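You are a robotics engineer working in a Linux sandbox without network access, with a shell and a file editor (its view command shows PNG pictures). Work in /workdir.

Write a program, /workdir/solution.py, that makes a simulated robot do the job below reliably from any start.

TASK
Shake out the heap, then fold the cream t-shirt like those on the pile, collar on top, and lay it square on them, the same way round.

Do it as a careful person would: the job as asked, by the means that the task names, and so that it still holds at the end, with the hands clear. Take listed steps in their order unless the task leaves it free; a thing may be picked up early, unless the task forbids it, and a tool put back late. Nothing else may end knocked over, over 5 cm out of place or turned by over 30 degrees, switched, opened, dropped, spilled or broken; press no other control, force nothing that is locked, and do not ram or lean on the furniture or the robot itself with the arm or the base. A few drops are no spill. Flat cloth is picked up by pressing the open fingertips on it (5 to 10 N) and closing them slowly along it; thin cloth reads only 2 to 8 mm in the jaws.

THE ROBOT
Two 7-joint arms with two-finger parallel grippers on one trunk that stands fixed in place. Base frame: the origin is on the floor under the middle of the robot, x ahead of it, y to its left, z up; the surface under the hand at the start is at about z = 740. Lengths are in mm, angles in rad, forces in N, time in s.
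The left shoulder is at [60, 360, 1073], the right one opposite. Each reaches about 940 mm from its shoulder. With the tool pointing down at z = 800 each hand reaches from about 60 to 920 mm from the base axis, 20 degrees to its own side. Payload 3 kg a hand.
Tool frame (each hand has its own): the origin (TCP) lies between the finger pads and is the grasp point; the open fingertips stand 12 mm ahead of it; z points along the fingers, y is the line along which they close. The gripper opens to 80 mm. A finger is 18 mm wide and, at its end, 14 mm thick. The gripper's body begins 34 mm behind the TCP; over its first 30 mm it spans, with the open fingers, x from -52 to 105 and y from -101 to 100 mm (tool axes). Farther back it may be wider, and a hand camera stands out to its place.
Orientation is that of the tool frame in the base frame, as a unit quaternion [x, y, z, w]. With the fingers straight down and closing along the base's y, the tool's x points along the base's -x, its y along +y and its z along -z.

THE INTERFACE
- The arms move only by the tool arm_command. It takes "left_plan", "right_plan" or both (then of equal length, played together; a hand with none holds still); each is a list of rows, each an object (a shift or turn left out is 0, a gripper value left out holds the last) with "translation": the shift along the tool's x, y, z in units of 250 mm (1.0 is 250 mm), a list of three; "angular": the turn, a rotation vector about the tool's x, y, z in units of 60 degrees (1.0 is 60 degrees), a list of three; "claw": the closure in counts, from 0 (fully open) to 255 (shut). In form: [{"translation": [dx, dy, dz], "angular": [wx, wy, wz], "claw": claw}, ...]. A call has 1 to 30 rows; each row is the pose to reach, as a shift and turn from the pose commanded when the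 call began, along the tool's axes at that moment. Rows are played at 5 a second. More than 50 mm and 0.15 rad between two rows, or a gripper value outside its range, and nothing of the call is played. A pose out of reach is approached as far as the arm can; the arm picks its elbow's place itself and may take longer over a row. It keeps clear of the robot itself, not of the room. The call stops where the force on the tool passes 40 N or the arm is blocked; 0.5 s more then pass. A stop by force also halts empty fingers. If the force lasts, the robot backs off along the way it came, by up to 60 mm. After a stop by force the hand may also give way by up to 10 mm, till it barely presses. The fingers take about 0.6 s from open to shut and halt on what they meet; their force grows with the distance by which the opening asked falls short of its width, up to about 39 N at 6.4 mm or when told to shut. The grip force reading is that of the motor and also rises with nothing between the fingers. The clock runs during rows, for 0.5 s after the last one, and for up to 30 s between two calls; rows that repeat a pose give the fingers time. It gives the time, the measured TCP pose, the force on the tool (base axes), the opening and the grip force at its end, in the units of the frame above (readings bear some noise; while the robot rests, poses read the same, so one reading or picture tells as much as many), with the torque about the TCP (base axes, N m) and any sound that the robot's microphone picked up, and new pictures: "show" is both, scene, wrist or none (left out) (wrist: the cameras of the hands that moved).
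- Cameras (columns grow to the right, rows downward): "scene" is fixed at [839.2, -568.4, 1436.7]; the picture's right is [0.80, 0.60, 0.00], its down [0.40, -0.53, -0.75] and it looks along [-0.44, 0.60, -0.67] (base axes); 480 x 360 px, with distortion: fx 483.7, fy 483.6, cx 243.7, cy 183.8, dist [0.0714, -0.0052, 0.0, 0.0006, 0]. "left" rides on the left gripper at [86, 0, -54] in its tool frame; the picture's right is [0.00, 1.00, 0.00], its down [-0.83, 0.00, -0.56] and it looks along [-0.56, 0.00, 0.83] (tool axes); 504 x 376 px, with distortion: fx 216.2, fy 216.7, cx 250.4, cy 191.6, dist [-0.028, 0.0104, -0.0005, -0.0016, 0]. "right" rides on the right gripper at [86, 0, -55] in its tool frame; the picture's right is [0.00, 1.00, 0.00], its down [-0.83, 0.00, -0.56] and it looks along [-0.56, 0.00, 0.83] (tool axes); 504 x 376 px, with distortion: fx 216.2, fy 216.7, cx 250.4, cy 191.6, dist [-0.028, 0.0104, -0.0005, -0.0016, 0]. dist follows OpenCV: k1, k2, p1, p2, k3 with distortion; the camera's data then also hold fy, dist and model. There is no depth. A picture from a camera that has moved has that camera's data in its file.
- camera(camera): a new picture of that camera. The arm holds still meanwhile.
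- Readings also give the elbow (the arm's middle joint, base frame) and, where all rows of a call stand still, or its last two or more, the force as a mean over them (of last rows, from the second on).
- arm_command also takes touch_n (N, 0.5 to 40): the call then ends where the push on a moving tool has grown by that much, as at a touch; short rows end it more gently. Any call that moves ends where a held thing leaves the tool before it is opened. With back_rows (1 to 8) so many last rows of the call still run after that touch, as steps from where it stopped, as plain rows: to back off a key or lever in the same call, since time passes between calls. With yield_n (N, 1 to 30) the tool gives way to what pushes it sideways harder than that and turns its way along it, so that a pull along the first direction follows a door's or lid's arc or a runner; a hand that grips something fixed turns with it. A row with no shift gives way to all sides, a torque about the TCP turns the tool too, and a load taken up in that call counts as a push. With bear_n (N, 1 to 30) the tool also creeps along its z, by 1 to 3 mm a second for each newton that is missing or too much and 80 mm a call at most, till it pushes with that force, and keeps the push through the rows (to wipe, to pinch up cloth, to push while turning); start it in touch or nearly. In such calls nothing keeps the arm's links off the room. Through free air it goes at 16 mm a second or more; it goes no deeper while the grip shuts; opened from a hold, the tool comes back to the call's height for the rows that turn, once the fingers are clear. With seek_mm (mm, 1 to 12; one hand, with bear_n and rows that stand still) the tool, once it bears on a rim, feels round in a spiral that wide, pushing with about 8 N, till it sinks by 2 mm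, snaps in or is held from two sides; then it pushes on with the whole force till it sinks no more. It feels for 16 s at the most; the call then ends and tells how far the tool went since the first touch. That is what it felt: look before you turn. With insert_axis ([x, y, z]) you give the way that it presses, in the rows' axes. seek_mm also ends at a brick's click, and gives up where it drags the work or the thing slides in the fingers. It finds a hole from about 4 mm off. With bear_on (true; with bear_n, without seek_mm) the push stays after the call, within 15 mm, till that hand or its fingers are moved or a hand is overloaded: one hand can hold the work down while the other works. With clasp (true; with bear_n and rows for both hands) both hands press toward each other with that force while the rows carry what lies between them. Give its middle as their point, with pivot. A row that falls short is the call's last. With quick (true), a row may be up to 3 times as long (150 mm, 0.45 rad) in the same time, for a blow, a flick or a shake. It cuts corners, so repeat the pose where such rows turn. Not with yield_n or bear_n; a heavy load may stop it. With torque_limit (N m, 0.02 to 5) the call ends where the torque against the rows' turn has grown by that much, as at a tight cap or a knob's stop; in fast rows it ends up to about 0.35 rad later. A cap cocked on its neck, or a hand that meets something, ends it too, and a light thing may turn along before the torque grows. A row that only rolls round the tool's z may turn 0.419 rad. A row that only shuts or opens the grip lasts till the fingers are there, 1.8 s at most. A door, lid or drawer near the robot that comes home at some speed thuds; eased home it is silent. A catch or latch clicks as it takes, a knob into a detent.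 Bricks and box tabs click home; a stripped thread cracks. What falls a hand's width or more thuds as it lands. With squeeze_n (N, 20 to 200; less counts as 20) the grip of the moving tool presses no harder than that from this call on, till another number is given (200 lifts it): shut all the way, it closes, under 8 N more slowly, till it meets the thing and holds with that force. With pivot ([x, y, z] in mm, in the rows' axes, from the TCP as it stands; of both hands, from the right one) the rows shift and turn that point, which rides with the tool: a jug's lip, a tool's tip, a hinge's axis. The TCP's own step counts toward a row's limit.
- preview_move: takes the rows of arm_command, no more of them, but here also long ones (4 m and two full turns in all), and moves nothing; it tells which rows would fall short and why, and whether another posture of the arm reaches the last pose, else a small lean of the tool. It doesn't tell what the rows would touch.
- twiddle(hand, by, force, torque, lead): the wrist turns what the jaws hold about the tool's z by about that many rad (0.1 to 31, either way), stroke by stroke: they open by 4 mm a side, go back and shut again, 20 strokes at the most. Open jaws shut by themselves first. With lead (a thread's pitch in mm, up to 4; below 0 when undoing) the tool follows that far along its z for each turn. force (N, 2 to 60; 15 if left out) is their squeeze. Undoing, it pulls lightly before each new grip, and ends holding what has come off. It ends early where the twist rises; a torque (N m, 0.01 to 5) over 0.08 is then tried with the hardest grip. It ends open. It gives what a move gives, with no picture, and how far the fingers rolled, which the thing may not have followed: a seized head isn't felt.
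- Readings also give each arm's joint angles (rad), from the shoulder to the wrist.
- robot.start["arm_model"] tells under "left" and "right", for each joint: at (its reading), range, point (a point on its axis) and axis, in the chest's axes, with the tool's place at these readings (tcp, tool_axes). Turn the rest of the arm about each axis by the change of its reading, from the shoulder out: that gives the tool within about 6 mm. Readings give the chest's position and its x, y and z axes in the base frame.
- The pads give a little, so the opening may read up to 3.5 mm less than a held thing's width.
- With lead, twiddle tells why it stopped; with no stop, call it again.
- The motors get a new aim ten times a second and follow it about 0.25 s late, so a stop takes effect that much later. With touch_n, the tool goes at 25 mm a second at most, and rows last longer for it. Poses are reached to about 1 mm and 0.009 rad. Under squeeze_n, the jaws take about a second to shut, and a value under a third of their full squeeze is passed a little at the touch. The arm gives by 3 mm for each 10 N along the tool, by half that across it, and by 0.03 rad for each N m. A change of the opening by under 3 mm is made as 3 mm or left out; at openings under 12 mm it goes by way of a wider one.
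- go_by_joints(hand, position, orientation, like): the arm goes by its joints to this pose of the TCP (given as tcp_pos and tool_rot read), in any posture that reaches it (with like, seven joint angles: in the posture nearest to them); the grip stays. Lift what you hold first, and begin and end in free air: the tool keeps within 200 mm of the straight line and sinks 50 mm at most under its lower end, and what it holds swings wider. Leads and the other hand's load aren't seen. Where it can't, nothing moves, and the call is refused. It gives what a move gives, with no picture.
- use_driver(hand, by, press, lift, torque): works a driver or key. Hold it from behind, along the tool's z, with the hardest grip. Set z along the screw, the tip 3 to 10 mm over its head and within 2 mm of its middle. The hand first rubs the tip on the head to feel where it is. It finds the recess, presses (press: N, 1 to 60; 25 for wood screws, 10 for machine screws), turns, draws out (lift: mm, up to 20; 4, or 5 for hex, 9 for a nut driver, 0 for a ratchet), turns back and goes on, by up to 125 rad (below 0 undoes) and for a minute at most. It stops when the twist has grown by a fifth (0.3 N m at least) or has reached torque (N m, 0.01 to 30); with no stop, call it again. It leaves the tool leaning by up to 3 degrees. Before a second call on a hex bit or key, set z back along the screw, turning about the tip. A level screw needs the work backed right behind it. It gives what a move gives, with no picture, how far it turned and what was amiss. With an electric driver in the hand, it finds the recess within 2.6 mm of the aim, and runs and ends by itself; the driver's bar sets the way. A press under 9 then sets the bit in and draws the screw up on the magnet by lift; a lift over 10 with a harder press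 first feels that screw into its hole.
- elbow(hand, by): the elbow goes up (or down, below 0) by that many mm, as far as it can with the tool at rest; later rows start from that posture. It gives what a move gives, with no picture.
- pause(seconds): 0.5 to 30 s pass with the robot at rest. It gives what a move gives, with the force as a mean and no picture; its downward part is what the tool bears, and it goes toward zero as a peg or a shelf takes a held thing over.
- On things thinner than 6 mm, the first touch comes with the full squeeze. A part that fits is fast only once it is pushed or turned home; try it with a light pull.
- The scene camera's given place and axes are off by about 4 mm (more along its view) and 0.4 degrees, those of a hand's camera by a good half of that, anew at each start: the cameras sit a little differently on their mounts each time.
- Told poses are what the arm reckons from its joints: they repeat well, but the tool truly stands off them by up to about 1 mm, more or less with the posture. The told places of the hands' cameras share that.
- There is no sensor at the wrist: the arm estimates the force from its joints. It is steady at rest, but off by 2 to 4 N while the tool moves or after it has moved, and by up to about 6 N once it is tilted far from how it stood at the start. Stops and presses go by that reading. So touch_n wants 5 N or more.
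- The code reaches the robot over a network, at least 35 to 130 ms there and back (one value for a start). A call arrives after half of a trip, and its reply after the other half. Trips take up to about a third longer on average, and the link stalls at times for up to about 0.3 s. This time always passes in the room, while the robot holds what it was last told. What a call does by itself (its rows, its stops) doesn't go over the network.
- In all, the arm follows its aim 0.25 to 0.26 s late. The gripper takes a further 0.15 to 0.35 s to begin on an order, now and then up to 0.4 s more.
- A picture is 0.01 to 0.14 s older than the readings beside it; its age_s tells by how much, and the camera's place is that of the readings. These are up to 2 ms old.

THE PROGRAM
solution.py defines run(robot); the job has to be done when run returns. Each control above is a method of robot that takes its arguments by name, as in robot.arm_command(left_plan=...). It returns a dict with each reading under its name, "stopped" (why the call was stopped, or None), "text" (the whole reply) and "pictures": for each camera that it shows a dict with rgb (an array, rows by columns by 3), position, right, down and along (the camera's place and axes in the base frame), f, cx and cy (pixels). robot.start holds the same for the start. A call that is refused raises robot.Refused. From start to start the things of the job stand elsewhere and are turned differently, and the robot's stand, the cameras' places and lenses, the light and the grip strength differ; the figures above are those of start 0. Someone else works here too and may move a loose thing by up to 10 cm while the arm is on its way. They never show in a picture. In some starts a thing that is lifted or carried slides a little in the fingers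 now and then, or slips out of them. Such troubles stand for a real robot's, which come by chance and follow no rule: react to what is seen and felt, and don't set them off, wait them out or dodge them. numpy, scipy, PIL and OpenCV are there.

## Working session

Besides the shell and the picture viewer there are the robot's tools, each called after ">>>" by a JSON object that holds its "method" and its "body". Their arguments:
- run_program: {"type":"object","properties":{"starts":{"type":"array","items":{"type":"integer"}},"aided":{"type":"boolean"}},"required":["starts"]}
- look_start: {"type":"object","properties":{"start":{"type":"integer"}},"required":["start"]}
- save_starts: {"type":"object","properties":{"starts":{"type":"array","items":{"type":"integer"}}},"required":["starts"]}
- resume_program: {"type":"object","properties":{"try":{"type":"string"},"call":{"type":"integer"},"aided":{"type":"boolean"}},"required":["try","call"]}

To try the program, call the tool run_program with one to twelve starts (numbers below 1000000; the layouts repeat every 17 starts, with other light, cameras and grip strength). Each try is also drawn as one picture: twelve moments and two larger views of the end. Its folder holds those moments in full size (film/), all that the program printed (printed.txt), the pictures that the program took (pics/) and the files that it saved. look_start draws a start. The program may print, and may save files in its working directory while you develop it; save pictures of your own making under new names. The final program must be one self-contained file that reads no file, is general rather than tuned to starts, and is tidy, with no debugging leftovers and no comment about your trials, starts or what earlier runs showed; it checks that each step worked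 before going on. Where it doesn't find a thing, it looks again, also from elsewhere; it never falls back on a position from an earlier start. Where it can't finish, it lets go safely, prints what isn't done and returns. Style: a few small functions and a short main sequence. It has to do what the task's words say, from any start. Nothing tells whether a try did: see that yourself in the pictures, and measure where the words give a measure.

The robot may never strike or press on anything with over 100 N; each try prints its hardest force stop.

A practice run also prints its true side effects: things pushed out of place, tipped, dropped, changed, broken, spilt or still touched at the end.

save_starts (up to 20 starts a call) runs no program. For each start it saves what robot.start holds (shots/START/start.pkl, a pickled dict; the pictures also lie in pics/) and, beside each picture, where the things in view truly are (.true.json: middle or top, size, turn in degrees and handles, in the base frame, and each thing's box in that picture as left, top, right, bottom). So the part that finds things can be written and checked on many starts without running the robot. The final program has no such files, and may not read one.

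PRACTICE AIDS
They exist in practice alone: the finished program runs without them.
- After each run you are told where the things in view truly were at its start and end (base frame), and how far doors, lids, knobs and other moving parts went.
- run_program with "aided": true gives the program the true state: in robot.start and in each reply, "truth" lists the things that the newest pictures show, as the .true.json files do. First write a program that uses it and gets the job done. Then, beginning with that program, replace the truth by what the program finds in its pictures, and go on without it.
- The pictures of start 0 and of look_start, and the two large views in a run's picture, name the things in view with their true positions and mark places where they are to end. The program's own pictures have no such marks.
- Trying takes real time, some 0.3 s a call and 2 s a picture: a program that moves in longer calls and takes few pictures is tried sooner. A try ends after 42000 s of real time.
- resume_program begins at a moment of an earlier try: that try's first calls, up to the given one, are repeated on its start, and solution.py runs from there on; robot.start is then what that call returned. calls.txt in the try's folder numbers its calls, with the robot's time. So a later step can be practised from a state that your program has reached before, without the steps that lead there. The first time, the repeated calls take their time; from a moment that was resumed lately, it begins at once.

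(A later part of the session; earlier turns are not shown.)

```bash
cd /workdir && wc -l src/*.py && cat src/1_base.py src/2_arms.py
```

```text
   86 src/1_base.py
  166 src/2_arms.py
  185 src/3_see.py
  144 src/4_plan.py
  333 src/5_steps.py
  914 total
"""Shake out the cream t-shirt, fold it and lay it square on the pile.

Lengths are in mm and angles in degrees. A pose on the table is (x, y, heading of the collar).
A point of the shirt is (u, v): u to the left of its middle, v down from the collar.
An attitude of a hand is (yaw, lean along x, lean along y), all 0 for fingers straight down.
"""
import cv2
import numpy as np
from scipy import ndimage
from scipy.spatial.transform import Rotation

HANDS = ("left", "right")
SIDE = {"left": 1, "right": -1}
OTHER = {"left": "right", "right": "left"}
ARM_BASE = {h: np.array([60, 360 * SIDE[h], 1073.0]) for h in HANDS}
OPEN, SHUT = 80, 0
TIME_LIMIT = 800

TABLE, PILE_TOP, TABLE_DEPTH = 740, 781, 700
PILE_WIDTH, PILE_LENGTH = 215, 244
SHIRT_LENGTH, HALF_BODY = 491, 173
NECK_TO_SLEEVE = np.array([[0, 15], [30, 12], [56, 1], [72, 13], [160, 54], [215, 86], [267, 125], [226, 214]], float)


class Setback(Exception):
    """A step did not turn out as it should."""


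# ---------------------------------------------------------------- geometry

def vec(*values):
    return np.array(values, float)


def norm(v):
    return np.linalg.norm(v, axis=-1)


def at(p, z):
    return vec(p[0], p[1], z)


def way(angle):
    return np.stack([np.cos(np.radians(angle)), np.sin(np.radians(angle))], -1)


def heading(d):
    return np.degrees(np.arctan2(d[..., 1], d[..., 0]))


def wrap(angle, middle=0, span=360):
    return (angle - middle + span / 2) % span + middle - span / 2


def place(points, pose):
    """Where points (u, v) of a shirt lie on the table, for one pose or for many."""
    u, v = np.reshape(points, (-1, 2)).T[..., None]
    return pose[..., None, :2] + u * way(pose[..., 2:] + 90) - v * way(pose[..., 2:])


def local(points, pose):
    """The (u, v) of points on the table."""
    d = points - pose[:2]
    return d @ way(pose[2] + 90), -d @ way(pose[2])


def rectangle(width, start, end):
    return np.array([[-width / 2, start], [width / 2, start], [width / 2, end], [-width / 2, end], [-width / 2, start]])


def off_pile(points, pile):
    """How far outside a pile with this pose the points lie."""
    u, v = local(points, pile)
    return np.maximum(abs(u) - PILE_WIDTH / 2, abs(v) - PILE_LENGTH / 2)


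def trace(line, step):
    """Evenly spaced points along a line."""
    run = np.r_[0, np.cumsum(norm(np.diff(line, axis=0)))]
    return np.stack([np.interp(np.arange(0, run[-1], step), run, c) for c in np.transpose(line)], 1)


def grid(*ranges):
    return np.stack(np.meshgrid(*ranges, indexing="ij"), -1)


# ---------------------------------------------------------------- moving

def tool(yaw, lean=0, towards=0):
    return np.r_[yaw, lean * way(towards)]


def rotation(attitude):
    yaw, ahead, aside = attitude
    return Rotation.from_rotvec([aside, -ahead, 0], degrees=True) * Rotation.from_euler("yz", [180, yaw], degrees=True)


def reach(hand, p):
    return norm(p[..., :2] - ARM_BASE[hand][:2])


def easy_yaw(hand, p):
    """The middle of the wrist's range."""
    return heading(p[:2] - ARM_BASE[hand][:2]) - 45 * SIDE[hand]


def feasible(hand, p, attitude, level=False):
    """The attitude, turned into the wrist's range and leaned as far as the arm needs; it may keep the fingertips level."""
    middle, d = easy_yaw(hand, p), p - ARM_BASE[hand]
    attitude = np.r_[middle + np.clip(wrap(attitude[0] - middle), -140, 140), attitude[1:]]
    aside = wrap(attitude[0] - heading(d), 0, 180)
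    outward = way(heading(d) + (aside if level and abs(aside) < 42 else 0))
    for _ in range(70):
        axis = rotation(attitude).apply([0, 0, 1])
        to_wrist = np.hypot(d @ axis - 210, norm(np.cross(d, axis)) - 88)
        if 238 <= to_wrist <= 695:
            break
        attitude[1:] += outward * (1 if to_wrist > 695 else -1)
    return attitude


def floor(row, table):
    """The least height at which no part of the hand touches the bare table, nor its body the pile."""
    fingertips = grid([-9, 9], np.array([-1, 1]) * (row[6] / 2 + 14), [12])
    body = grid(np.linspace(-52, 105, 5), np.linspace(-101, 101, 7), [-34])
    fingertips, body = (rotation(row[3:6]).apply(points.reshape(-1, 3)) for points in (fingertips, body))
    ground = np.where(table.off_pile(row[:2] + body[:, :2]) < 5, PILE_TOP, TABLE) if table else TABLE
    return 2.7 + max(np.max(TABLE - fingertips[:, 2]), np.max(ground - body[:, 2]))


class Arms:
    """Moves the hands through stations. A station maps hands to (position, attitude, opening); None keeps a value."""

    def __init__(self, robot):
        self.robot, self.reading, self.table = robot, robot.start, None
        self.yaw = {h: easy_yaw(h, self.position(h)) for h in HANDS}
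        self.opening = {h: OPEN for h in HANDS}

    def position(self, hand):
        return np.array(self.reading[hand + "_tcp_pos"], float)

    def orientation(self, hand):
        return Rotation.from_quat(self.reading[hand + "_tool_rot"])

    def state(self, hand):
        """Position, attitude and opening in one row."""
        axis = self.orientation(hand).apply([0, 0, 1])
        attitude = tool(0, np.degrees(np.arccos(min(-axis[2], 1))), heading(axis))
        roll = (rotation(attitude).inv() * self.orientation(hand)).as_rotvec(degrees=True)[2]
        return np.r_[self.position(hand), wrap(-roll, self.yaw[hand]), attitude[1:], self.opening[hand]]

    def holds(self, hand):
        return self.opening[hand] == SHUT and self.reading[hand + "_width"] > 1

    def has_time(self):
        return self.reading["clock"] < TIME_LIMIT

    def plan(self, hand, rows):
        back = self.orientation(hand).inv()
        return [{"translation": (back.apply(row[:3] - self.position(hand)) / 250).tolist(),
                 "angular": ((back * rotation(row[3:6])).as_rotvec(degrees=True) / 60).tolist(),
                 "claw": round(255 * (1 - row[6] / OPEN))} for row in rows]

    def play(self, paths, **options):
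        """Play rows like those of state(), and check that the hands got there with what they held."""
        for rows in paths.values():
            rows[:, 2] = [max(row[2], floor(row, self.table)) for row in rows]
        for first in range(0, max(map(len, paths.values())), 30):
            part = {h: rows[first:first + 30] for h, rows in paths.items()}
            try:
                self.reading = self.robot.arm_command(**{h + "_plan": self.plan(h, part[h]) for h in part}, **options)
            except self.robot.Refused as refusal:
                raise Setback(f"a move was refused: {refusal}")
            for h, rows in part.items():
                reached = min(rows[::-1], key=lambda row: norm(row[:3] - self.position(h)))
                self.yaw[h], self.opening[h] = reached[3], rows[-1, 6]
            if any(self.opening[h] == SHUT and not self.holds(h) for h in part):
                raise Setback("a hand does not hold the shirt")
            if self.reading["stopped"] and "touch_n" in options:
                return
            if self.reading["stopped"] or any(norm(self.position(h) - part[h][-1, :3]) > 25 for h in part):
                raise Setback(f"a move ended early: {self.reading['stopped'] or 'out of reach'}")

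    def go(self, *stations, step=47, turn=0.135, rest=0, **options):
        """Go through the stations in one sweep that starts and ends gently, then rest for some rows."""
        routes = {h: [self.state(h)] for h in HANDS if any(h in station for station in stations)}
        marks = [0]
        for station in stations:
            rows = 1e-3
            for h, route in routes.items():
                start, goal = route[-1], route[-1].copy()
                for part, value in zip((slice(0, 3), slice(3, 6), 6), station.get(h, ())):
                    if value is not None:
                        goal[part] = value
                goal[3:6] = feasible(h, goal[:3], goal[3:6])
                turns = [rotation(a) for a in np.linspace(start[3:6], goal[3:6], 9)]
                swing = 8 * max((a.inv() * b).magnitude() for a, b in zip(turns, turns[1:]))
                rows = max(rows, norm(goal[:3] - start[:3]) / step, swing / turn)
                route.append(goal)
            marks.append(marks[-1] + rows)
        pace = np.r_[0.35, 0.7, np.ones(max(int(np.ceil(marks[-1])) - 2, 0)), 0.65, 0.3]
        times = marks[-1] * np.r_[np.cumsum(pace) / pace.sum(), np.ones(rest)]
        self.play({h: np.stack([np.interp(times, marks, c) for c in np.transpose(route)], 1) for h, route in routes.items()},
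                  **options)

    def shifted(self, hands, shift):
        return {h: (self.position(h) + shift,) for h in hands}

    def shake(self, hands, stroke, times):
        swing = np.outer([1, 1, 0, 0] * times + [0], np.r_[stroke, 0, 0, 0, 0])
        self.play({h: self.state(h) + swing for h in hands}, quick=True)

    def pinch(self, station, opening, draw=None, press=7.5):
        """Set the open fingertips down, press with some newtons where they stand on cloth, and close them slowly."""
        self.go(*({h: (p + [0, 0, up], feasible(h, p + [0, 0, 15], attitude, level=True), opening)
                   for h, (p, attitude) in station.items()} for up in (95, 28)))
        down = {h: np.r_[p, self.state(h)[3:6], opening] for h, (p, _) in station.items()}
        self.play({h: row + np.outer([21, 17, 0], np.eye(7)[2]) for h, row in down.items()})
        closed = vec(0, 0, 0, 0.25, 0.5, 0.75, 1)
        self.play({h: row + np.outer(closed, np.r_[draw[h] if draw else (0, 0), 0, 0, 0, 0, -opening]) for h, row in down.items()},
                  **({"bear_n": press} if press else {}))

    def release(self, hands):
        """Open a little, so that the fingers don't push the cloth aside, and rise."""
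        self.play({h: np.tile(np.r_[self.state(h)[:6] + [0, 0, 1, 0, 0, 0], 32], (2, 1)) for h in hands})
        self.go(self.shifted(hands, [0, 0, 70]))

    def unwind(self, hand):
        """Bring an elbow that has drifted sideways back on top."""
        joints = np.array(self.reading[hand + "_joint angles"])
        if abs(joints[2]) > 0.5:
            like = np.r_[joints[0] + joints[2], joints[1], 0, joints[3], 0, joints[5:]]
            try:
                self.reading = self.robot.go_by_joints(hand=hand, position=self.position(hand).tolist(),
                                                       orientation=self.orientation(hand).as_quat().tolist(), like=like.tolist())
            except self.robot.Refused:
                pass

    def pictures(self, station, **idle):
        """Go to a station with open hands and take their cameras' pictures; an idle hand may move meanwhile."""
        self.go({h: (p, attitude, OPEN) for h, (p, attitude) in {**station, **idle}.items()})
        for h in station:
            self.unwind(h)
        return [self.robot.camera(camera=h)["pictures"][h] for h in station]


def facing(points, z, splay=0, lean=(0, 0)):
    """A station with the left and the right hand at two points, their jaws closing across the line between them."""
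    inward = heading(points[::-1] - points)
    return {h: (at(p, z), tool(a, splay, a) + np.r_[0, lean]) for h, p, a in zip(HANDS, points, inward)}
```

```bash
cd /workdir && cat src/3_see.py
```

```text
# ---------------------------------------------------------------- seeing

CELL = 2.0
GRID = grid(np.arange(200, 940, CELL), np.arange(-800, 760, CELL))


def project(pic, points):
    d = points - np.asarray(pic["position"])
    depth = d @ pic["along"]
    x, y = (d @ pic[axis] / np.maximum(depth, 1) for axis in ("right", "down"))
    k1, k2, p1, p2, k3 = pic["dist"]
    r = np.minimum(x * x + y * y, 3)
    s = 1 + k1 * r + k2 * r ** 2 + k3 * r ** 3
    column = pic["f"] * (x * s + 2 * p1 * x * y + p2 * (r + 2 * x * x)) + pic["cx"]
    row = pic["fy"] * (y * s + p1 * (r + 2 * y * y) + 2 * p2 * x * y) + pic["cy"]
    return np.where((depth > 20)[..., None], np.stack([column, row], -1), -99).astype(np.float32)


def top_view(pic, z):
    """A hand camera's picture laid out on the plane z: log colours, and where it shows more than the fingers."""
    pixels = project(pic, np.dstack([GRID, np.full(GRID.shape[:2], z)]))
    height, width = pic["rgb"].shape[:2]
    fingers = (pixels[..., 1] > 0.645 * height) & (abs(pixels[..., 0] - width / 2) > 0.135 * width)
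    shown = (pixels > 2).all(-1) & (pixels < [width - 3, 0.94 * height]).all(-1) & ~fingers
    rgb = cv2.remap(pic["rgb"], pixels, None, cv2.INTER_LINEAR).astype(np.float32)
    return np.log(cv2.GaussianBlur(rgb, (0, 0), 0.8) + 2), shown


def local_mean(image, mask, radius):
    small = [cv2.resize(a.astype(np.float32), None, fx=0.2, fy=0.2, interpolation=cv2.INTER_AREA) for a in (image * mask, mask)]
    total, weight = (cv2.GaussianBlur(a, (0, 0), radius / CELL / 5) for a in small)
    return cv2.resize(total / (weight + 1e-9), image.shape[::-1])


def contrast(pic, z):
    """How cloth-like each place is, and how much yellower, lighter and greener than the bare table."""
    tone, shown = top_view(pic, z)
    layers = tone[..., :2].mean(-1) - tone[..., 2], tone.mean(-1), tone[..., 1] - tone[..., 0]
    near = shown & (GRID[..., 0] > 340) & (norm(GRID - pic["position"][:2]) < 600)
    lit = shown & (layers[1] > np.median(layers[1][near]) - 0.6)
    smooth = local_mean(layers[0], shown, 5)
    bare = tidy(lit & (abs(smooth - np.percentile(smooth[near], 18)) < 0.04), 10, 0)
    yellow, light, green = (a - local_mean(a, bare, r) for a, r in zip(layers, (90, 50, 90)))
    tint, shine = np.clip(yellow / 0.11, -0.5, 1.3), np.clip(light / 0.45, -0.3, 1)
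    return np.stack([np.minimum((tint + shine) / 2, tint + 0.35), yellow, light, green]) * shown, shown


class View:
    """What some pictures show together of the plane z."""

    def __init__(self, pics, z=TABLE + 4):
        layers, shown = zip(*(contrast(pic, z) for pic in pics))
        weights = [s / (1 + (norm(GRID - pic["position"][:2]) / 350) ** 4) for s, pic in zip(shown, pics)]
        cloth, self.yellow, self.light, green = sum(a * w for a, w in zip(layers, weights)) / (sum(weights) + 1e-9)
        self.cloth = cloth > 0.45
        self.footprint = self.cloth & np.all([(a[0] > 0.35) | ~s for a, s in zip(layers, shown)], 0)
        greener, lighter = (a - local_mean(a, self.cloth, 25) for a in (green, self.light))
        self.leaves = (greener > 0.02) & (lighter < -0.1) & (distance(tidy(self.cloth, 0, 18)) < -12)


def tidy(mask, speck, gap):
    """Drop specks from a mask and close gaps in it."""
    for operation, size in ((cv2.MORPH_OPEN, speck), (cv2.MORPH_CLOSE, gap)):
        disc = cv2.getStructuringElement(cv2.MORPH_ELLIPSE, (int(size / CELL) | 1,) * 2)
        mask = cv2.morphologyEx(mask.astype(np.uint8), operation, disc)
    return mask > 0


def area(mask):
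    return mask.sum() * CELL ** 2


def patches(mask, least_area):
    labels, count = ndimage.label(tidy(mask, 10, 0))
    return [labels == k for k in range(1, count + 1) if area(labels == k) > least_area]


def patch_near(mask, near):
    """The patch of the mask that has most of itself near a place."""
    found = patches(mask, 4000)
    if not found:
        raise Setback("no cloth is in view")
    best = max(found, key=lambda patch: np.exp(-(norm(GRID[patch] - near) / 200) ** 2).sum())
    return ndimage.binary_fill_holes(tidy(best, 0, 18))


def sample(image, points):
    return ndimage.map_coordinates(image, np.moveaxis((points - GRID[0, 0]) / CELL, -1, 0), order=1, mode="nearest")


def distance(mask):
    """Distance from the mask's rim, negative inside it."""
    inner, outer = (cv2.distanceTransform(m.astype(np.uint8), cv2.DIST_L2, 5) for m in (mask, ~mask))
    return cv2.GaussianBlur((outer - inner) * CELL, (0, 0), 1)


def rim(mask):
    contours = cv2.findContours(mask.astype(np.uint8), cv2.RETR_EXTERNAL, cv2.CHAIN_APPROX_NONE)[0]
    columns, rows = max(contours, key=len)[:, 0].T
    return GRID[rows, columns]


def edge_from(mask, start, direction):
    """Where a ray that starts inside the mask leaves it."""
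    ray = start + np.arange(600)[:, None] * direction
    return ray[np.argmax(sample(distance(mask), ray) > 0)]


def fit(mask, outline, inner, poses):
    """The pose that lays an outline on the mask's rim with the inner points inside, and its mean error."""
    field = distance(mask)

    def error(pose, cap):
        off_rim = np.minimum(abs(sample(field, place(outline, pose))), cap).mean(-1)
        return off_rim + np.clip(sample(field, place(inner, pose)) + 10, 0, cap).mean(-1)

    best = poses[np.argsort(error(poses, 25))[:40]]
    random = np.random.default_rng(0)
    for spread in (8, 6, 4, 3, 2, 1.5, 1):
        steps = random.normal(0, spread, (len(best), 12, 3)) * [1, 1, 0.4]
        poses = np.vstack([best, (best[:, None] + steps).reshape(-1, 3)])
        best = poses[np.argsort(error(poses, 12))[:20]]
    return best[0], error(best[0], 12)


def find_front_edge(pics):
    steps = 0
    for pic in pics:
        tone, shown = top_view(pic, TABLE)
        light = np.ma.array(tone.mean(-1), mask=~shown)[:110]
        steps = steps + np.ma.median(abs(light[3:] - light[:-3]), axis=1).filled(0)
    return GRID[np.argmax(steps) + 2, 0, 0]


def find_box(mask, guess):
    """The pose of the middle, the width and the length of the least rectangle round a patch that heads about so."""
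    middle, _, angle = cv2.minAreaRect(rim(mask).astype(np.float32))
    pose = np.r_[middle, wrap(angle, guess, 90)]
    return (pose, *np.ptp(local(rim(mask), pose), axis=1))


def find_folded(view, near):
    """The box of a folded shirt; its print lies on the half away from the collar."""
    mask = patch_near(tidy(patch_near(view.cloth, near), 36, 0), near)
    leaves = GRID[view.leaves & mask]
    if len(leaves) < 20:
        raise Setback("no folded shirt is in view")
    return find_box(mask, heading(GRID[mask].mean(0) - np.median(leaves, 0)))


def find_tip(mask, cost):
    """The end that sticks out most, less a cost of the place, and the heading from that end into the cloth."""
    points, body, depth = rim(mask), GRID[mask], distance(mask)
    core = max(-40, 0.7 * depth.min())
    protrusion = sample(distance(depth < core), points) + core
    tip = body[norm(body - points[np.argmax(protrusion + 12 * np.minimum(protrusion, 11) - cost(points))]) < 30].mean(0)
    return tip, heading(body[norm(body - tip) < 50].mean(0) - tip)


def find_collar(mask):
    """The shirt's pose from the outline of its collar, its shoulders and one of its sleeves, and the error."""
    poses = np.array([[*(p + 14 * way(a)), a] for p in rim(mask)[::4] for a in range(0, 360, 8)])
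    fits = []
    for side in (1, -1):
        outline = np.vstack([trace(NECK_TO_SLEEVE[:5] * [-side, 1], 20), trace(NECK_TO_SLEEVE * [side, 1], 9)])
        fits.append(fit(mask, outline, np.array([[-90, 90], [0, 50], [110, 70], [200, 130]]) * [side, 1], poses))
    return min(fits, key=lambda found: found[1])


def find_hem(mask):
    """The pose of a shirt with its hem towards the robot, from the hem and the lower part of the sides, and the error."""
    poses = np.array([[*p, a] for p in rim(mask)[::3] for a in range(-44, 45, 4)])
    half = trace([[HALF_BODY, -190], [HALF_BODY, 0], [0, 0]], 12)
    pose, error = fit(mask, np.vstack([half, half * [-1, 1]]), [[-130, -230], [0, -280], [130, -230]], poses)
    return np.r_[place([0, -SHIRT_LENGTH], pose)[0], pose[2]], error


def find_flat(mask, hem):
    """The pose of a spread shirt, through its collar and the middle of its hem, and the error at the shoulders."""
    half = trace(NECK_TO_SLEEVE[:5], 7)[:-3]
    poses = hem + grid(range(-40, 41, 8), range(-40, 41, 8), range(-9, 10, 3)).reshape(-1, 3)
    neck, error = fit(mask, np.vstack([half, half * [-1, 1]]), [0, 100], poses)
    return np.r_[neck[:2], heading(neck[:2] - place([0, SHIRT_LENGTH], hem)[0])], error
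```

```bash
cd /workdir && cat src/4_plan.py
```

```text
# ---------------------------------------------------------------- planning

HEM_GRIP = 468
FOLD_LINE = np.array([[103, 48], [92, 470]], float)


def pair(half, v):
    """Points for the left and the right hand on both sides of the shirt's middle."""
    return np.array([[half, v], [-half, v]], float)


def excess(value, limit):
    return np.maximum(value - limit, 0) ** 2


class Table:
    """The free part of the table, between the pile and the other things, and what is known of the shirt on it."""

    def __init__(self, front, left, pile, shirt):
        self.front, self.left, self.pile, self.shirt = front, left, pile, shirt
        self.pile_home = pile
        self.handle, self.trust, self.openings = shirt - [0, 2000], 0.25, 0

    def off_pile(self, points):
        return off_pile(points, self.pile)

    def margin(self, points):
        x, y = np.moveaxis(points, -1, 0)
        edges = [x - self.front + 18, self.front + TABLE_DEPTH - x, self.left + 15 - y, y - self.pile[1]]
        return np.min(edges + [self.off_pile(points)], 0)

    def free(self):
        """Where in a top view cloth can only be the shirt."""
        return (self.margin(GRID) > 0) & (GRID[..., 1] < self.left - 4) & (self.off_pile(GRID) > 22)

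    def expect(self, shirt, handle):
        """Note where the shirt lies, and near which place the end is that the left hand should take next."""
        self.shirt, self.handle, self.trust = shirt, handle, 0.8

    def cramped(self, points):
        """How much room a hand lacks on the table at these places."""
        return np.maximum(140 - self.left + points[..., 1], 0) + np.maximum(50 - self.off_pile(points), 0)

    def tip_cost(self, points):
        return self.trust * norm(points - self.handle) + 3 * self.cramped(points)

    def crowding(self, outline, poses):
        margin = self.margin(place(outline, poses)).min(-1)
        return 3 * excess(40, margin) + 30 * excess(15, margin)

    def strain(self, points, low=True, stretch=0):
        """How awkward it is to have the left and the right hand at these pairs of points."""
        total = 0
        for k, h in enumerate(HANDS):
            p = points[..., k, :]
            arm, other = p - ARM_BASE[h][:2], points[..., 1 - k, :] - ARM_BASE[h][:2]
            share = np.clip((arm * other).sum(-1) / norm(arm) ** 2, 0, 1)
            far = norm(arm) - (stretch if low else 45)
            total += 0.05 * excess(far, 680) + 2 * excess(far, 785) + 0.3 * excess(370 if low else 320, norm(arm))
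            total += 3 * excess(280, norm(arm))
            gap, wanted = norm(other - share[..., None] * arm), np.minimum(250, norm(other - arm))
            total += 0.1 * excess(wanted, gap) + 5 * excess(0.8 * wanted, gap)
            if low:
                total += 12 * self.cramped(p) ** 2
        return total

    def within_reach(self, points):
        """Whether the left and the right hand can take these two points without crossing."""
        return points[0, 1] - points[1, 1] > -60 and self.strain(points) < 25000 and self.cramped(points).max() < 12

    def poses(self, nearest=420):
        return grid(self.front + np.arange(nearest, 590, 10), np.arange(self.pile[1], self.left, 12), np.arange(-40, 41, 5)).reshape(-1, 3)


def fold_grip(side, order, inset=0):
    """The ends of the fold line on one side of the shirt; order 1 gives the shoulder's end to the left hand."""
    return (FOLD_LINE[::order] - [inset, 0]) * [side, 1]


FOLDS = [(side, order) for side in (1, -1) for order in (1, -1)]


def plan_strip(table, fold, room):
    """The cost of the best place to lay the strip with this fold, and that place."""
    poses = table.poses()
    cost = table.crowding(trace(rectangle(270, 10, SHIRT_LENGTH) - [30 * fold[0], 0], 50), poses)
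    cost += room.crowding(trace(rectangle(PILE_WIDTH, 10, SHIRT_LENGTH), 25), poses)
    cost += table.strain(place(fold_grip(*fold), poses), stretch=20) + table.strain(place(fold_grip(*fold, 250), poses), low=False)
    cost += room.strain(place(pair(84, SHIRT_LENGTH / 2), poses)) + 0.5 * poses[:, 2] ** 2
    return cost.min(), poses[np.argmin(cost)]


def plan_flat(table):
    """Where to spread the shirt so that it lies free and the hands can get at a fold line."""
    poses = table.poses()
    half = np.vstack([NECK_TO_SLEEVE[2:5], [[215, 110], [195, 210], [HALF_BODY, 350], [HALF_BODY, SHIRT_LENGTH]]])
    cost = table.crowding(np.vstack([half, half * [-1, 1]]), poses)
    cost += table.strain(place(pair(156, HEM_GRIP), poses)) + table.strain(place(pair(156, 20), poses), low=False)
    cost += np.min([table.strain(place(fold_grip(*fold), poses)) + plan_strip(table, fold, table)[0] for fold in FOLDS], 0)
    return poses[np.argmin(cost)]


def plan_stretch(table):
    """Where to end with the hands when laying down the shirt that hangs between two of its ends."""
    poses = table.poses(340)
    cost = table.crowding(trace(rectangle(370, 0, 360), 50), poses) + table.strain(place(pair(240, 0), poses))
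    return poses[np.argmin(cost + table.strain(place(pair(156, 330), poses)) + 0.5 * poses[:, 2] ** 2)]


def overreach(pile):
    """How far the left hand falls short of laying the shirt on a pile with this pose."""
    far, near = np.moveaxis(reach("left", place([[84, -135], [84, 103]], pile)), -1, 0)
    return np.maximum(far - 855, near - 800)


def pushed(pile, target, share=1.0):
    """The pile's pose part way along the arc on which a push at the middle of its side brings it to the target."""
    chord = target - pile[:2]
    push = pile[2] + 90 * np.sign(wrap(heading(chord) - pile[2]))
    bend = wrap(heading(chord) - push)
    length = norm(chord) * share * np.sinc(bend * share / 180) / np.sinc(bend / 180)
    middle = pile[:2] + length[..., None] * way(push + bend * share)
    return np.concatenate([middle, (pile[2] + 2 * bend * share)[..., None]], -1)


def plan_pile(table, stretch):
    """The nearest pose to slide the pile to where both hands can work on it, the left one stretching so much."""
    targets = table.pile[:2] + grid(np.arange(-160, 161, 8), np.arange(40, 330, 8)).reshape(-1, 2)
    poses = pushed(table.pile, targets)
    length, turn = norm(targets - table.pile[:2]), abs(poses[:, 2] - table.pile[2])
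    cost = length + excess(overreach(poses), stretch) + excess(turn, length / 4.5) + excess(abs(poses[:, 2]), 35)
    return poses[np.argmin(cost + excess(table.front + 170, targets[:, 0]))]


def plan_fold(table, flat):
    """The fold line to take, the pose of the strip, and the pose that the pile needs for the strip to be laid on it."""
    piles = [plan_pile(table, stretch) for stretch in (0, 25, 50)] if overreach(table.pile) > 10 else [table.pile]
    choices = []
    for fold, pile in ((fold, pile) for fold in FOLDS for pile in piles):
        cost, strip = plan_strip(table, fold, Table(table.front, table.left, pile, table.shirt))
        choices.append((cost + table.strain(place(fold_grip(*fold), flat)) + 2 * excess(overreach(pile), 0), fold, strip, pile))
    return min(choices, key=lambda choice: choice[0])[1:]
```

```bash
cd /workdir && cat src/5_steps.py
```

```text
# ---------------------------------------------------------------- looking at the table

def survey(arms, _):
    """Find the table's front edge, the pile, the heap, and where the other things begin."""
    for aside in (0, 60, -60):
        pics = arms.pictures({"left": (vec(370, 330 + aside, 1150), tool(0, 8, 180)),
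                              "right": (vec(440, -300 + aside, 1150), tool(0, 10, 180))})
        front, view = find_front_edge(pics), View(pics)
        things = patches(view.footprint & (GRID[..., 0] > front + 10) & (GRID[..., 0] < front + 600), 600)
        is_cloth = [np.median(view.yellow[t]) < 0.16 and np.median(view.light[t]) > 0.1 and area(t) > 12000 for t in things]
        shirts = sorted((t for t, cloth in zip(things, is_cloth) if cloth), key=lambda t: np.sum(t & view.leaves))
        if len(shirts) == 2:
            heap, pile = (GRID[t].mean(0) for t in shirts)
            starts = [GRID[t][:, 1].min() for t, cloth in zip(things, is_cloth) if not cloth]
            return Table(front, min([y for y in starts if y > heap[1] + 100] + [700]), look_at_pile(arms, pile)[0], heap)
    raise Setback("the heap and the pile were not found")


def look_at_pile(arms, near, top=PILE_TOP):
    """The pose, width and length of the pile's top, seen from straight above."""
    for _ in range(3):
        idle = {"left": parked("left", near)} if norm(arms.position("left")[:2] - near) < 380 else {}
        view = View(arms.pictures({"right": (at(near + [20, 0], 1080), tool(0, 20, 180))}, **idle), top)
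        found = find_folded(view, near)
        if norm(found[0][:2] - near) < 60:
            break
        near = found[0][:2]
    return found


def look_at_shirt(arms, table):
    """Look at the shirt from both sides; gives the view and the patch that the shirt covers."""
    for height in (1080, 1160):
        spots = vec(np.clip(table.shirt[0] - 20, 470, 560), table.shirt[1]) + [[0, 190], [0, -190]]
        view = View(arms.pictures({h: (at(p, height), tool(heading(table.shirt - p))) for h, p in zip(HANDS, spots)}))
        mask = patch_near(view.cloth & table.free(), table.shirt)
        shift = GRID[mask].mean(0) - table.shirt
        table.shirt = table.shirt + shift
        if norm(shift) < 130:
            break
    return view, mask


def parked(hand, work):
    """A place and attitude that keep an idle hand out of the other's way."""
    return vec(450, SIDE[hand] * max(300, SIDE[hand] * work[1] + 330), 1120), tool(-45 * SIDE[hand])


# ---------------------------------------------------------------- shaking out

TRAIL = -85


def take_tips(arms, **tips):
    """Close the fingers round ends of the shirt, each given as its place and the heading into the cloth."""
    yaws = {h: inward if reach(h, tip) < 795 else heading(ARM_BASE[h][:2] - tip) for h, (tip, inward) in tips.items()}
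    arms.pinch({h: (at(tips[h][0], TABLE), tool(yaws[h])) for h in tips}, 52, {h: 4 * way(yaws[h]) for h in tips}, press=None)


def put_down(arms, table, hand):
    """Draw the shirt onto the free table with one hand, so that the end which it holds points to the left."""
    end = vec(560, min(max(table.pile[1] + 400, 0), table.left - 220, 200))
    start = arms.position(hand)
    arms.go({hand: (at(start, max(start[2], 1000)),), OTHER[hand]: parked(OTHER[hand], max(start, end, key=lambda p: -SIDE[hand] * p[1]))},
            {hand: (at(end - [0, 200], max(start[2] - 100, 1000)), tool(-90 * SIDE[hand]))}, {hand: (at(end, 778),)})
    arms.release([hand])
    table.expect(end - [0, 150], end + [0, 90])


def shake_by_tip(arms, table, twist):
    """The left hand lifts the shirt by one end and shakes it; the end that trails last goes to the right hand."""
    spot = vec(550, min(max(30, table.pile[1] + 260), table.left - 320))

    def hang(back, z, lean):
        return at(spot - back * way(TRAIL), z), tool(twist, lean, -45)

    arms.go(arms.shifted(["left"], [0, 0, 200]), {"left": hang(30, 1400, 45), "right": parked("right", spot)})
    arms.shake(["left"], [0, 0, -110], 2)
    arms.go({"left": hang(30, 1250, 35)}, {"left": hang(230, 1070, 25)}, step=35)
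    view = View(arms.pictures({"right": (at(spot + 150 * way(TRAIL), 1040), tool(TRAIL + 180))}))
    mask = patch_near(view.cloth & table.free() & (norm(GRID - spot) < 220), spot)
    take_tips(arms, right=find_tip(mask, lambda points: 3 * table.cramped(points) - 2 * points @ way(TRAIL)))


def lay_stretched(arms, table):
    """Stretch the shirt between the hands, shake it and draw it onto the table."""
    plan = plan_stretch(table)

    def held(half, v, z, splay):
        return facing(place(pair(half, v), plan), z, splay)

    arms.go(arms.shifted([h for h in HANDS if arms.position(h)[2] < 900], [0, 0, 150]), held(205, 280, 1170, 20))
    arms.go(held(260, 280, 1170, 20), touch_n=8)
    half = norm(arms.position("left") - arms.position("right")) / 2
    arms.shake(HANDS, at(70 * way(plan[2]), 0), 1)
    end = held(half - 20, 0, 775, 10)
    if table.off_pile(end["right"][0][:2]) < 40:
        end["right"][0][2] = PILE_TOP + 22
    arms.go(held(half, 340, 1080, 15), held(half - 5, 80, 820, 12), end)
    arms.release(HANDS)
    table.expect(*place([[0, 150], [-300, 0] if table.openings % 3 == 2 else [60, 400]], plan))


def open_up(arms, table, footprint):
    """Take the shirt by an end, shake it and lay it down stretched between two ends."""
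    tip = find_tip(footprint, table.tip_cost)
    hand = "left" if reach("left", tip[0]) < 868 else "right"
    arms.go({OTHER[hand]: parked(OTHER[hand], tip[0])})
    take_tips(arms, **{hand: tip})
    if hand == "right":
        put_down(arms, table, hand)
    else:
        table.openings += 1
        shake_by_tip(arms, table, (-10, -86, -170)[table.openings % 3])
        lay_stretched(arms, table)


def open_by_sleeves(arms, table, footprint, cuffs):
    """Stretch the shirt between its sleeves, or take it by one of them where the hands can't get at both."""
    tips = [find_tip(footprint, lambda points: norm(points - cuff)) for cuff in cuffs]
    places = np.array([tip for tip, _ in tips])
    if norm(places - cuffs).max() < 90 and table.within_reach(places):
        take_tips(arms, **dict(zip(HANDS, tips)))
        lay_stretched(arms, table)
    else:
        table.expect(table.shirt, cuffs[0])
        open_up(arms, table, footprint)


def hem_edge(mask, pose, side):
    """A point on the hem's edge, a finger's width from its corner."""
    out = way(pose[2] + 180)
    for u in range(160, 100, -5):
        aim = place([u * side, SHIRT_LENGTH], pose)[0]
        edge = edge_from(mask, aim - 55 * out, out)
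        if norm(edge - aim) < 32 and sample(distance(mask), edge[None] - 31 * out)[0] < -17:
            return edge
    raise Setback("a corner of the hem is not where it should be")


def spread(arms, table, mask, pose):
    """Take the shirt by its hem, shake it and lay it out with the collar away from the robot."""
    ahead = way(pose[2])
    arms.pinch({h: (at(hem_edge(mask, pose, SIDE[h]) + 8 * ahead, TABLE), tool(pose[2] - 90 * SIDE[h])) for h in HANDS},
               40, dict.fromkeys(HANDS, 17 * ahead))
    half = norm(arms.position("left") - arms.position("right")) / 2 + 2
    plan = plan_flat(table)

    def held(v, height, splay=20, lean=0):
        return facing(place(pair(half, v), plan), TABLE + height, splay, lean * way(plan[2]))

    arms.go(arms.shifted(HANDS, [0, 0, 120]), held(300, 525), held(160, 550))
    arms.shake(HANDS, at(-70 * way(plan[2]), 0), 2)
    arms.go(held(-4, 510), held(16, 460), held(HEM_GRIP - 40, 50, 10, 3), held(HEM_GRIP, 32, 6, 5), step=42)
    arms.release(HANDS)
    table.shirt = place([0, SHIRT_LENGTH / 2], plan)[0]


def shake_out(arms, table, afresh):
    """Shake, stretch and spread the shirt until it lies smooth, front up and collar away; gives its patch and pose."""
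    spreads = 0
    while arms.has_time():
        view, mask = look_at_shirt(arms, table)
        footprint = patch_near(mask & view.footprint, table.shirt)
        face = 1 if np.sum(view.leaves & mask) > 8 else -1
        (hem, hem_error), (collar, collar_error) = find_hem(mask), find_collar(mask)
        flat, flat_error = find_flat(mask, hem)
        is_flat = area(mask) > 152000 and flat_error < 4.2
        if is_flat and face > 0 and hem_error < 3.7 + 0.7 * spreads and not afresh:
            return mask, flat
        if hem_error < 6.4:
            if spreads < 2 and (face > 0 or not is_flat) and not afresh and table.within_reach(place(pair(156, HEM_GRIP), hem)):
                spread(arms, table, mask, hem)
                spreads += 1
                continue
            table.expect(table.shirt, place([HALF_BODY * face, SHIRT_LENGTH], hem)[0])
        if hem_error >= 6.4 and collar_error < 4.3 and area(mask) > 70000 and not afresh:
            open_by_sleeves(arms, table, footprint, place(pair(255 * face, 105), collar))
        else:
            open_up(arms, table, footprint)
        spreads, afresh = 0, False
    raise Setback("the shirt does not lie smooth")


# ---------------------------------------------------------------- folding

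# The fold line's way: how far inward from its last place, its height, its skew and the hands' lean.
DRAPE = [(35, 415, 9, 0), (40, 380, 9, 0), (195, 220, 9, 0), (225, 200, 9, 0),
         (148, 180, 6, 15), (55, 85, 2, 15), (5, 38, 0, 15), (-3, 30, 0, 15)]


def fold_sides(arms, table, mask, pose, fold, plan):
    """Lift the shirt by one fold line and drape it to and fro, so that both sides end up under the middle."""
    side, order = fold
    shoulder, hem = place(FOLD_LINE * [side, 1] + [[0, 100], [0, -100]], pose)
    ahead = way(pose[2])
    ends = np.array([edge_from(mask, shoulder, ahead) - 22 * ahead, edge_from(mask, hem, -ahead) + 20 * ahead])[::order]
    arms.pinch(facing(ends, TABLE), 44)
    half = norm(ends[0] - ends[1]) / 2 + 3

    def held(base, inset, height, skew=0, lean=0):
        line = place(fold_grip(*fold, inset), base).mean(0) + np.outer([order, -order], half * way(base[2] - side * skew))
        return facing(line, TABLE + height, 0, lean * way(base[2] - 90 * side))

    arms.go(held(pose, 30, 120), held(pose, 60, 260), held(pose, 50, 415), held(plan, *DRAPE[0]), rest=2)
    arms.go(*(held(plan, *point) for point in DRAPE[1:]), step=35)
    arms.release(HANDS)
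    table.shirt = place([0, SHIRT_LENGTH / 2], plan)[0]


def check_strip(arms, table, guess):
    """The pose of the middle of the shirt with its sides folded under, and its edges there."""
    mask = look_at_shirt(arms, table)[1]
    pose, width, length = find_box(mask, guess[2])
    table.expect(table.shirt, place([100, 250], pose)[0])
    if abs(width - PILE_WIDTH) > 22 or abs(length - SHIRT_LENGTH) > 25 or area(mask) < 0.87 * width * length:
        raise Setback("the sides are not folded under neatly")
    return pose, np.array([edge_from(mask, pose[:2], way(pose[2] + 90 * SIDE[h])) for h in HANDS])


def lay_on_pile(arms, table, strip, edges):
    """Lift the strip across its middle, which folds it in half, and draw it onto the pile."""
    grips = edges - np.outer([22, -22], way(strip[2] + 90))
    for opening in (50, 60, 70):
        arms.pinch(facing(grips, TABLE, 4), opening, press=opening / 7 + 0.5)
        if opening == 70 or all(arms.reading[h + "_width"] > 5.4 for h in HANDS):
            break
        arms.release(HANDS)
    half = norm(grips[0] - grips[1]) / 2 + 2

    def held(v, height, lean=0):
        return facing(place(pair(half, v), table.pile), PILE_TOP + height, 8, lean * way(table.pile[2]))

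    arms.go(facing(grips, 860, 8), facing(grips, PILE_TOP + 285, 8), held(-135, 285), rest=2)
    table.shirt = table.pile[:2]
    arms.go(held(-135, 235), held(85, 52, 10), held(103, 36, 15), step=35)
    arms.release(HANDS)


def check_stack(arms, table):
    """Check that the folded shirt covers the pile squarely and the right way round."""
    pose, width, length = look_at_pile(arms, table.pile[:2], PILE_TOP + 10)
    overhang = abs(np.array(local(pose[:2], table.pile))) + vec(width - PILE_WIDTH, length - PILE_LENGTH) / 2
    if overhang.max() > 22 or width > PILE_WIDTH + 25 or abs(wrap(pose[2] - table.pile[2])) > 8:
        raise Setback("the shirt does not lie square on the pile")


def take_off(arms, table):
    """Draw a shirt that lies badly on the pile back onto the table."""
    arms.go({"left": parked("left", table.pile)})
    arms.pinch({"right": (at(place([60, 80], table.pile)[0], PILE_TOP + 18), tool(table.pile[2] + 90))}, 60)
    put_down(arms, table, "right")


def slide_pile(arms, table, target, loaded=False):
    """Push the pile along the table with the backs of the open fingers; leaning keeps the hand off a shirt on top."""
    side, lean = 90 * np.sign(wrap(heading(target - table.pile[:2]) - table.pile[2])), 25 * loaded

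    def pushing(share, gap, z):
        pose = pushed(table.pile, target, share)
        push = pose[2] + side
        p = pose[:2] - way(push) * (117 + lean / 7 + gap)
        return {"right": (at(p, z), tool(push + (180 if side < 0 else 0), lean, push), OPEN)}

    low = TABLE + 16.5
    try:
        arms.go({**pushing(0, 45, 930), "left": parked("left", pushing(0, 45, 0)["right"][0] + [0, 80, 0])}, pushing(0, 35, 800))
        arms.go(pushing(0, 35, low), step=12)
        arms.go(*(pushing(share, 0, low) for share in np.linspace(0, 1, 7)), step=14, turn=0.06)
        arms.go(pushing(1, 35, low + 12), pushing(1, 60, 930))
    except Setback as setback:
        print("Setback:", setback)
        arms.go(arms.shifted(["right"], [0, 0, 150]))
    table.pile = look_at_pile(arms, target, PILE_TOP + 10 * loaded)[0]


def return_pile(arms, table, loaded):
    for _ in range(3):
        if norm(table.pile[:2] - table.pile_home[:2]) > 25:
            slide_pile(arms, table, table.pile_home[:2], loaded)
    if norm(table.pile[:2] - table.pile_home[:2]) > 40:
        raise Setback("the pile is not back in its place")


# ---------------------------------------------------------------- the job

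def fold_and_stack(arms, table, afresh):
    if table.off_pile(table.shirt) < 0:
        take_off(arms, table)
    return_pile(arms, table, loaded=False)
    mask, pose = shake_out(arms, table, afresh)
    fold, plan, work = plan_fold(table, pose)
    fold_sides(arms, table, mask, pose, fold, plan)
    if work is table.pile:
        table.pile = look_at_pile(arms, work[:2])[0]
    else:
        check_strip(arms, table, plan)
        slide_pile(arms, table, work[:2])
    lay_on_pile(arms, table, *check_strip(arms, table, plan))
    check_stack(arms, table)
    return True


def let_go(arms, table):
    """Open the hands and lift them clear; a shirt that hangs from them is first laid on the free table."""
    for hand in HANDS:
        if arms.holds(hand) and arms.position(hand)[2] > 850:
            arms.release([OTHER[hand]])
            put_down(arms, table, hand)
    arms.release(HANDS)


def attempt(step, arms, table, *details):
    """The result of a step, or None after a setback, with the hands emptied."""
    try:
        return step(arms, table, *details)
    except Setback as setback:
        print("Setback:", setback)
    for _ in range(2):
        try:
            return let_go(arms, table)
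        except Setback as setback:
            print("Setback:", setback)


def run(robot):
    arms = Arms(robot)
    table = arms.table = attempt(survey, arms, None) or attempt(survey, arms, None)
    if not table:
        return print("Not done: the heap and the pile were not found, so nothing was touched.")
    done = any(attempt(fold_and_stack, arms, table, tries % 3 == 2) for tries in range(15) if arms.has_time())
    attempt(return_pile, arms, table, done or table.off_pile(table.shirt) < 0)
    print("The shirt lies folded on the pile." if done else "Not done: the shirt does not lie neatly folded on the pile.")
```

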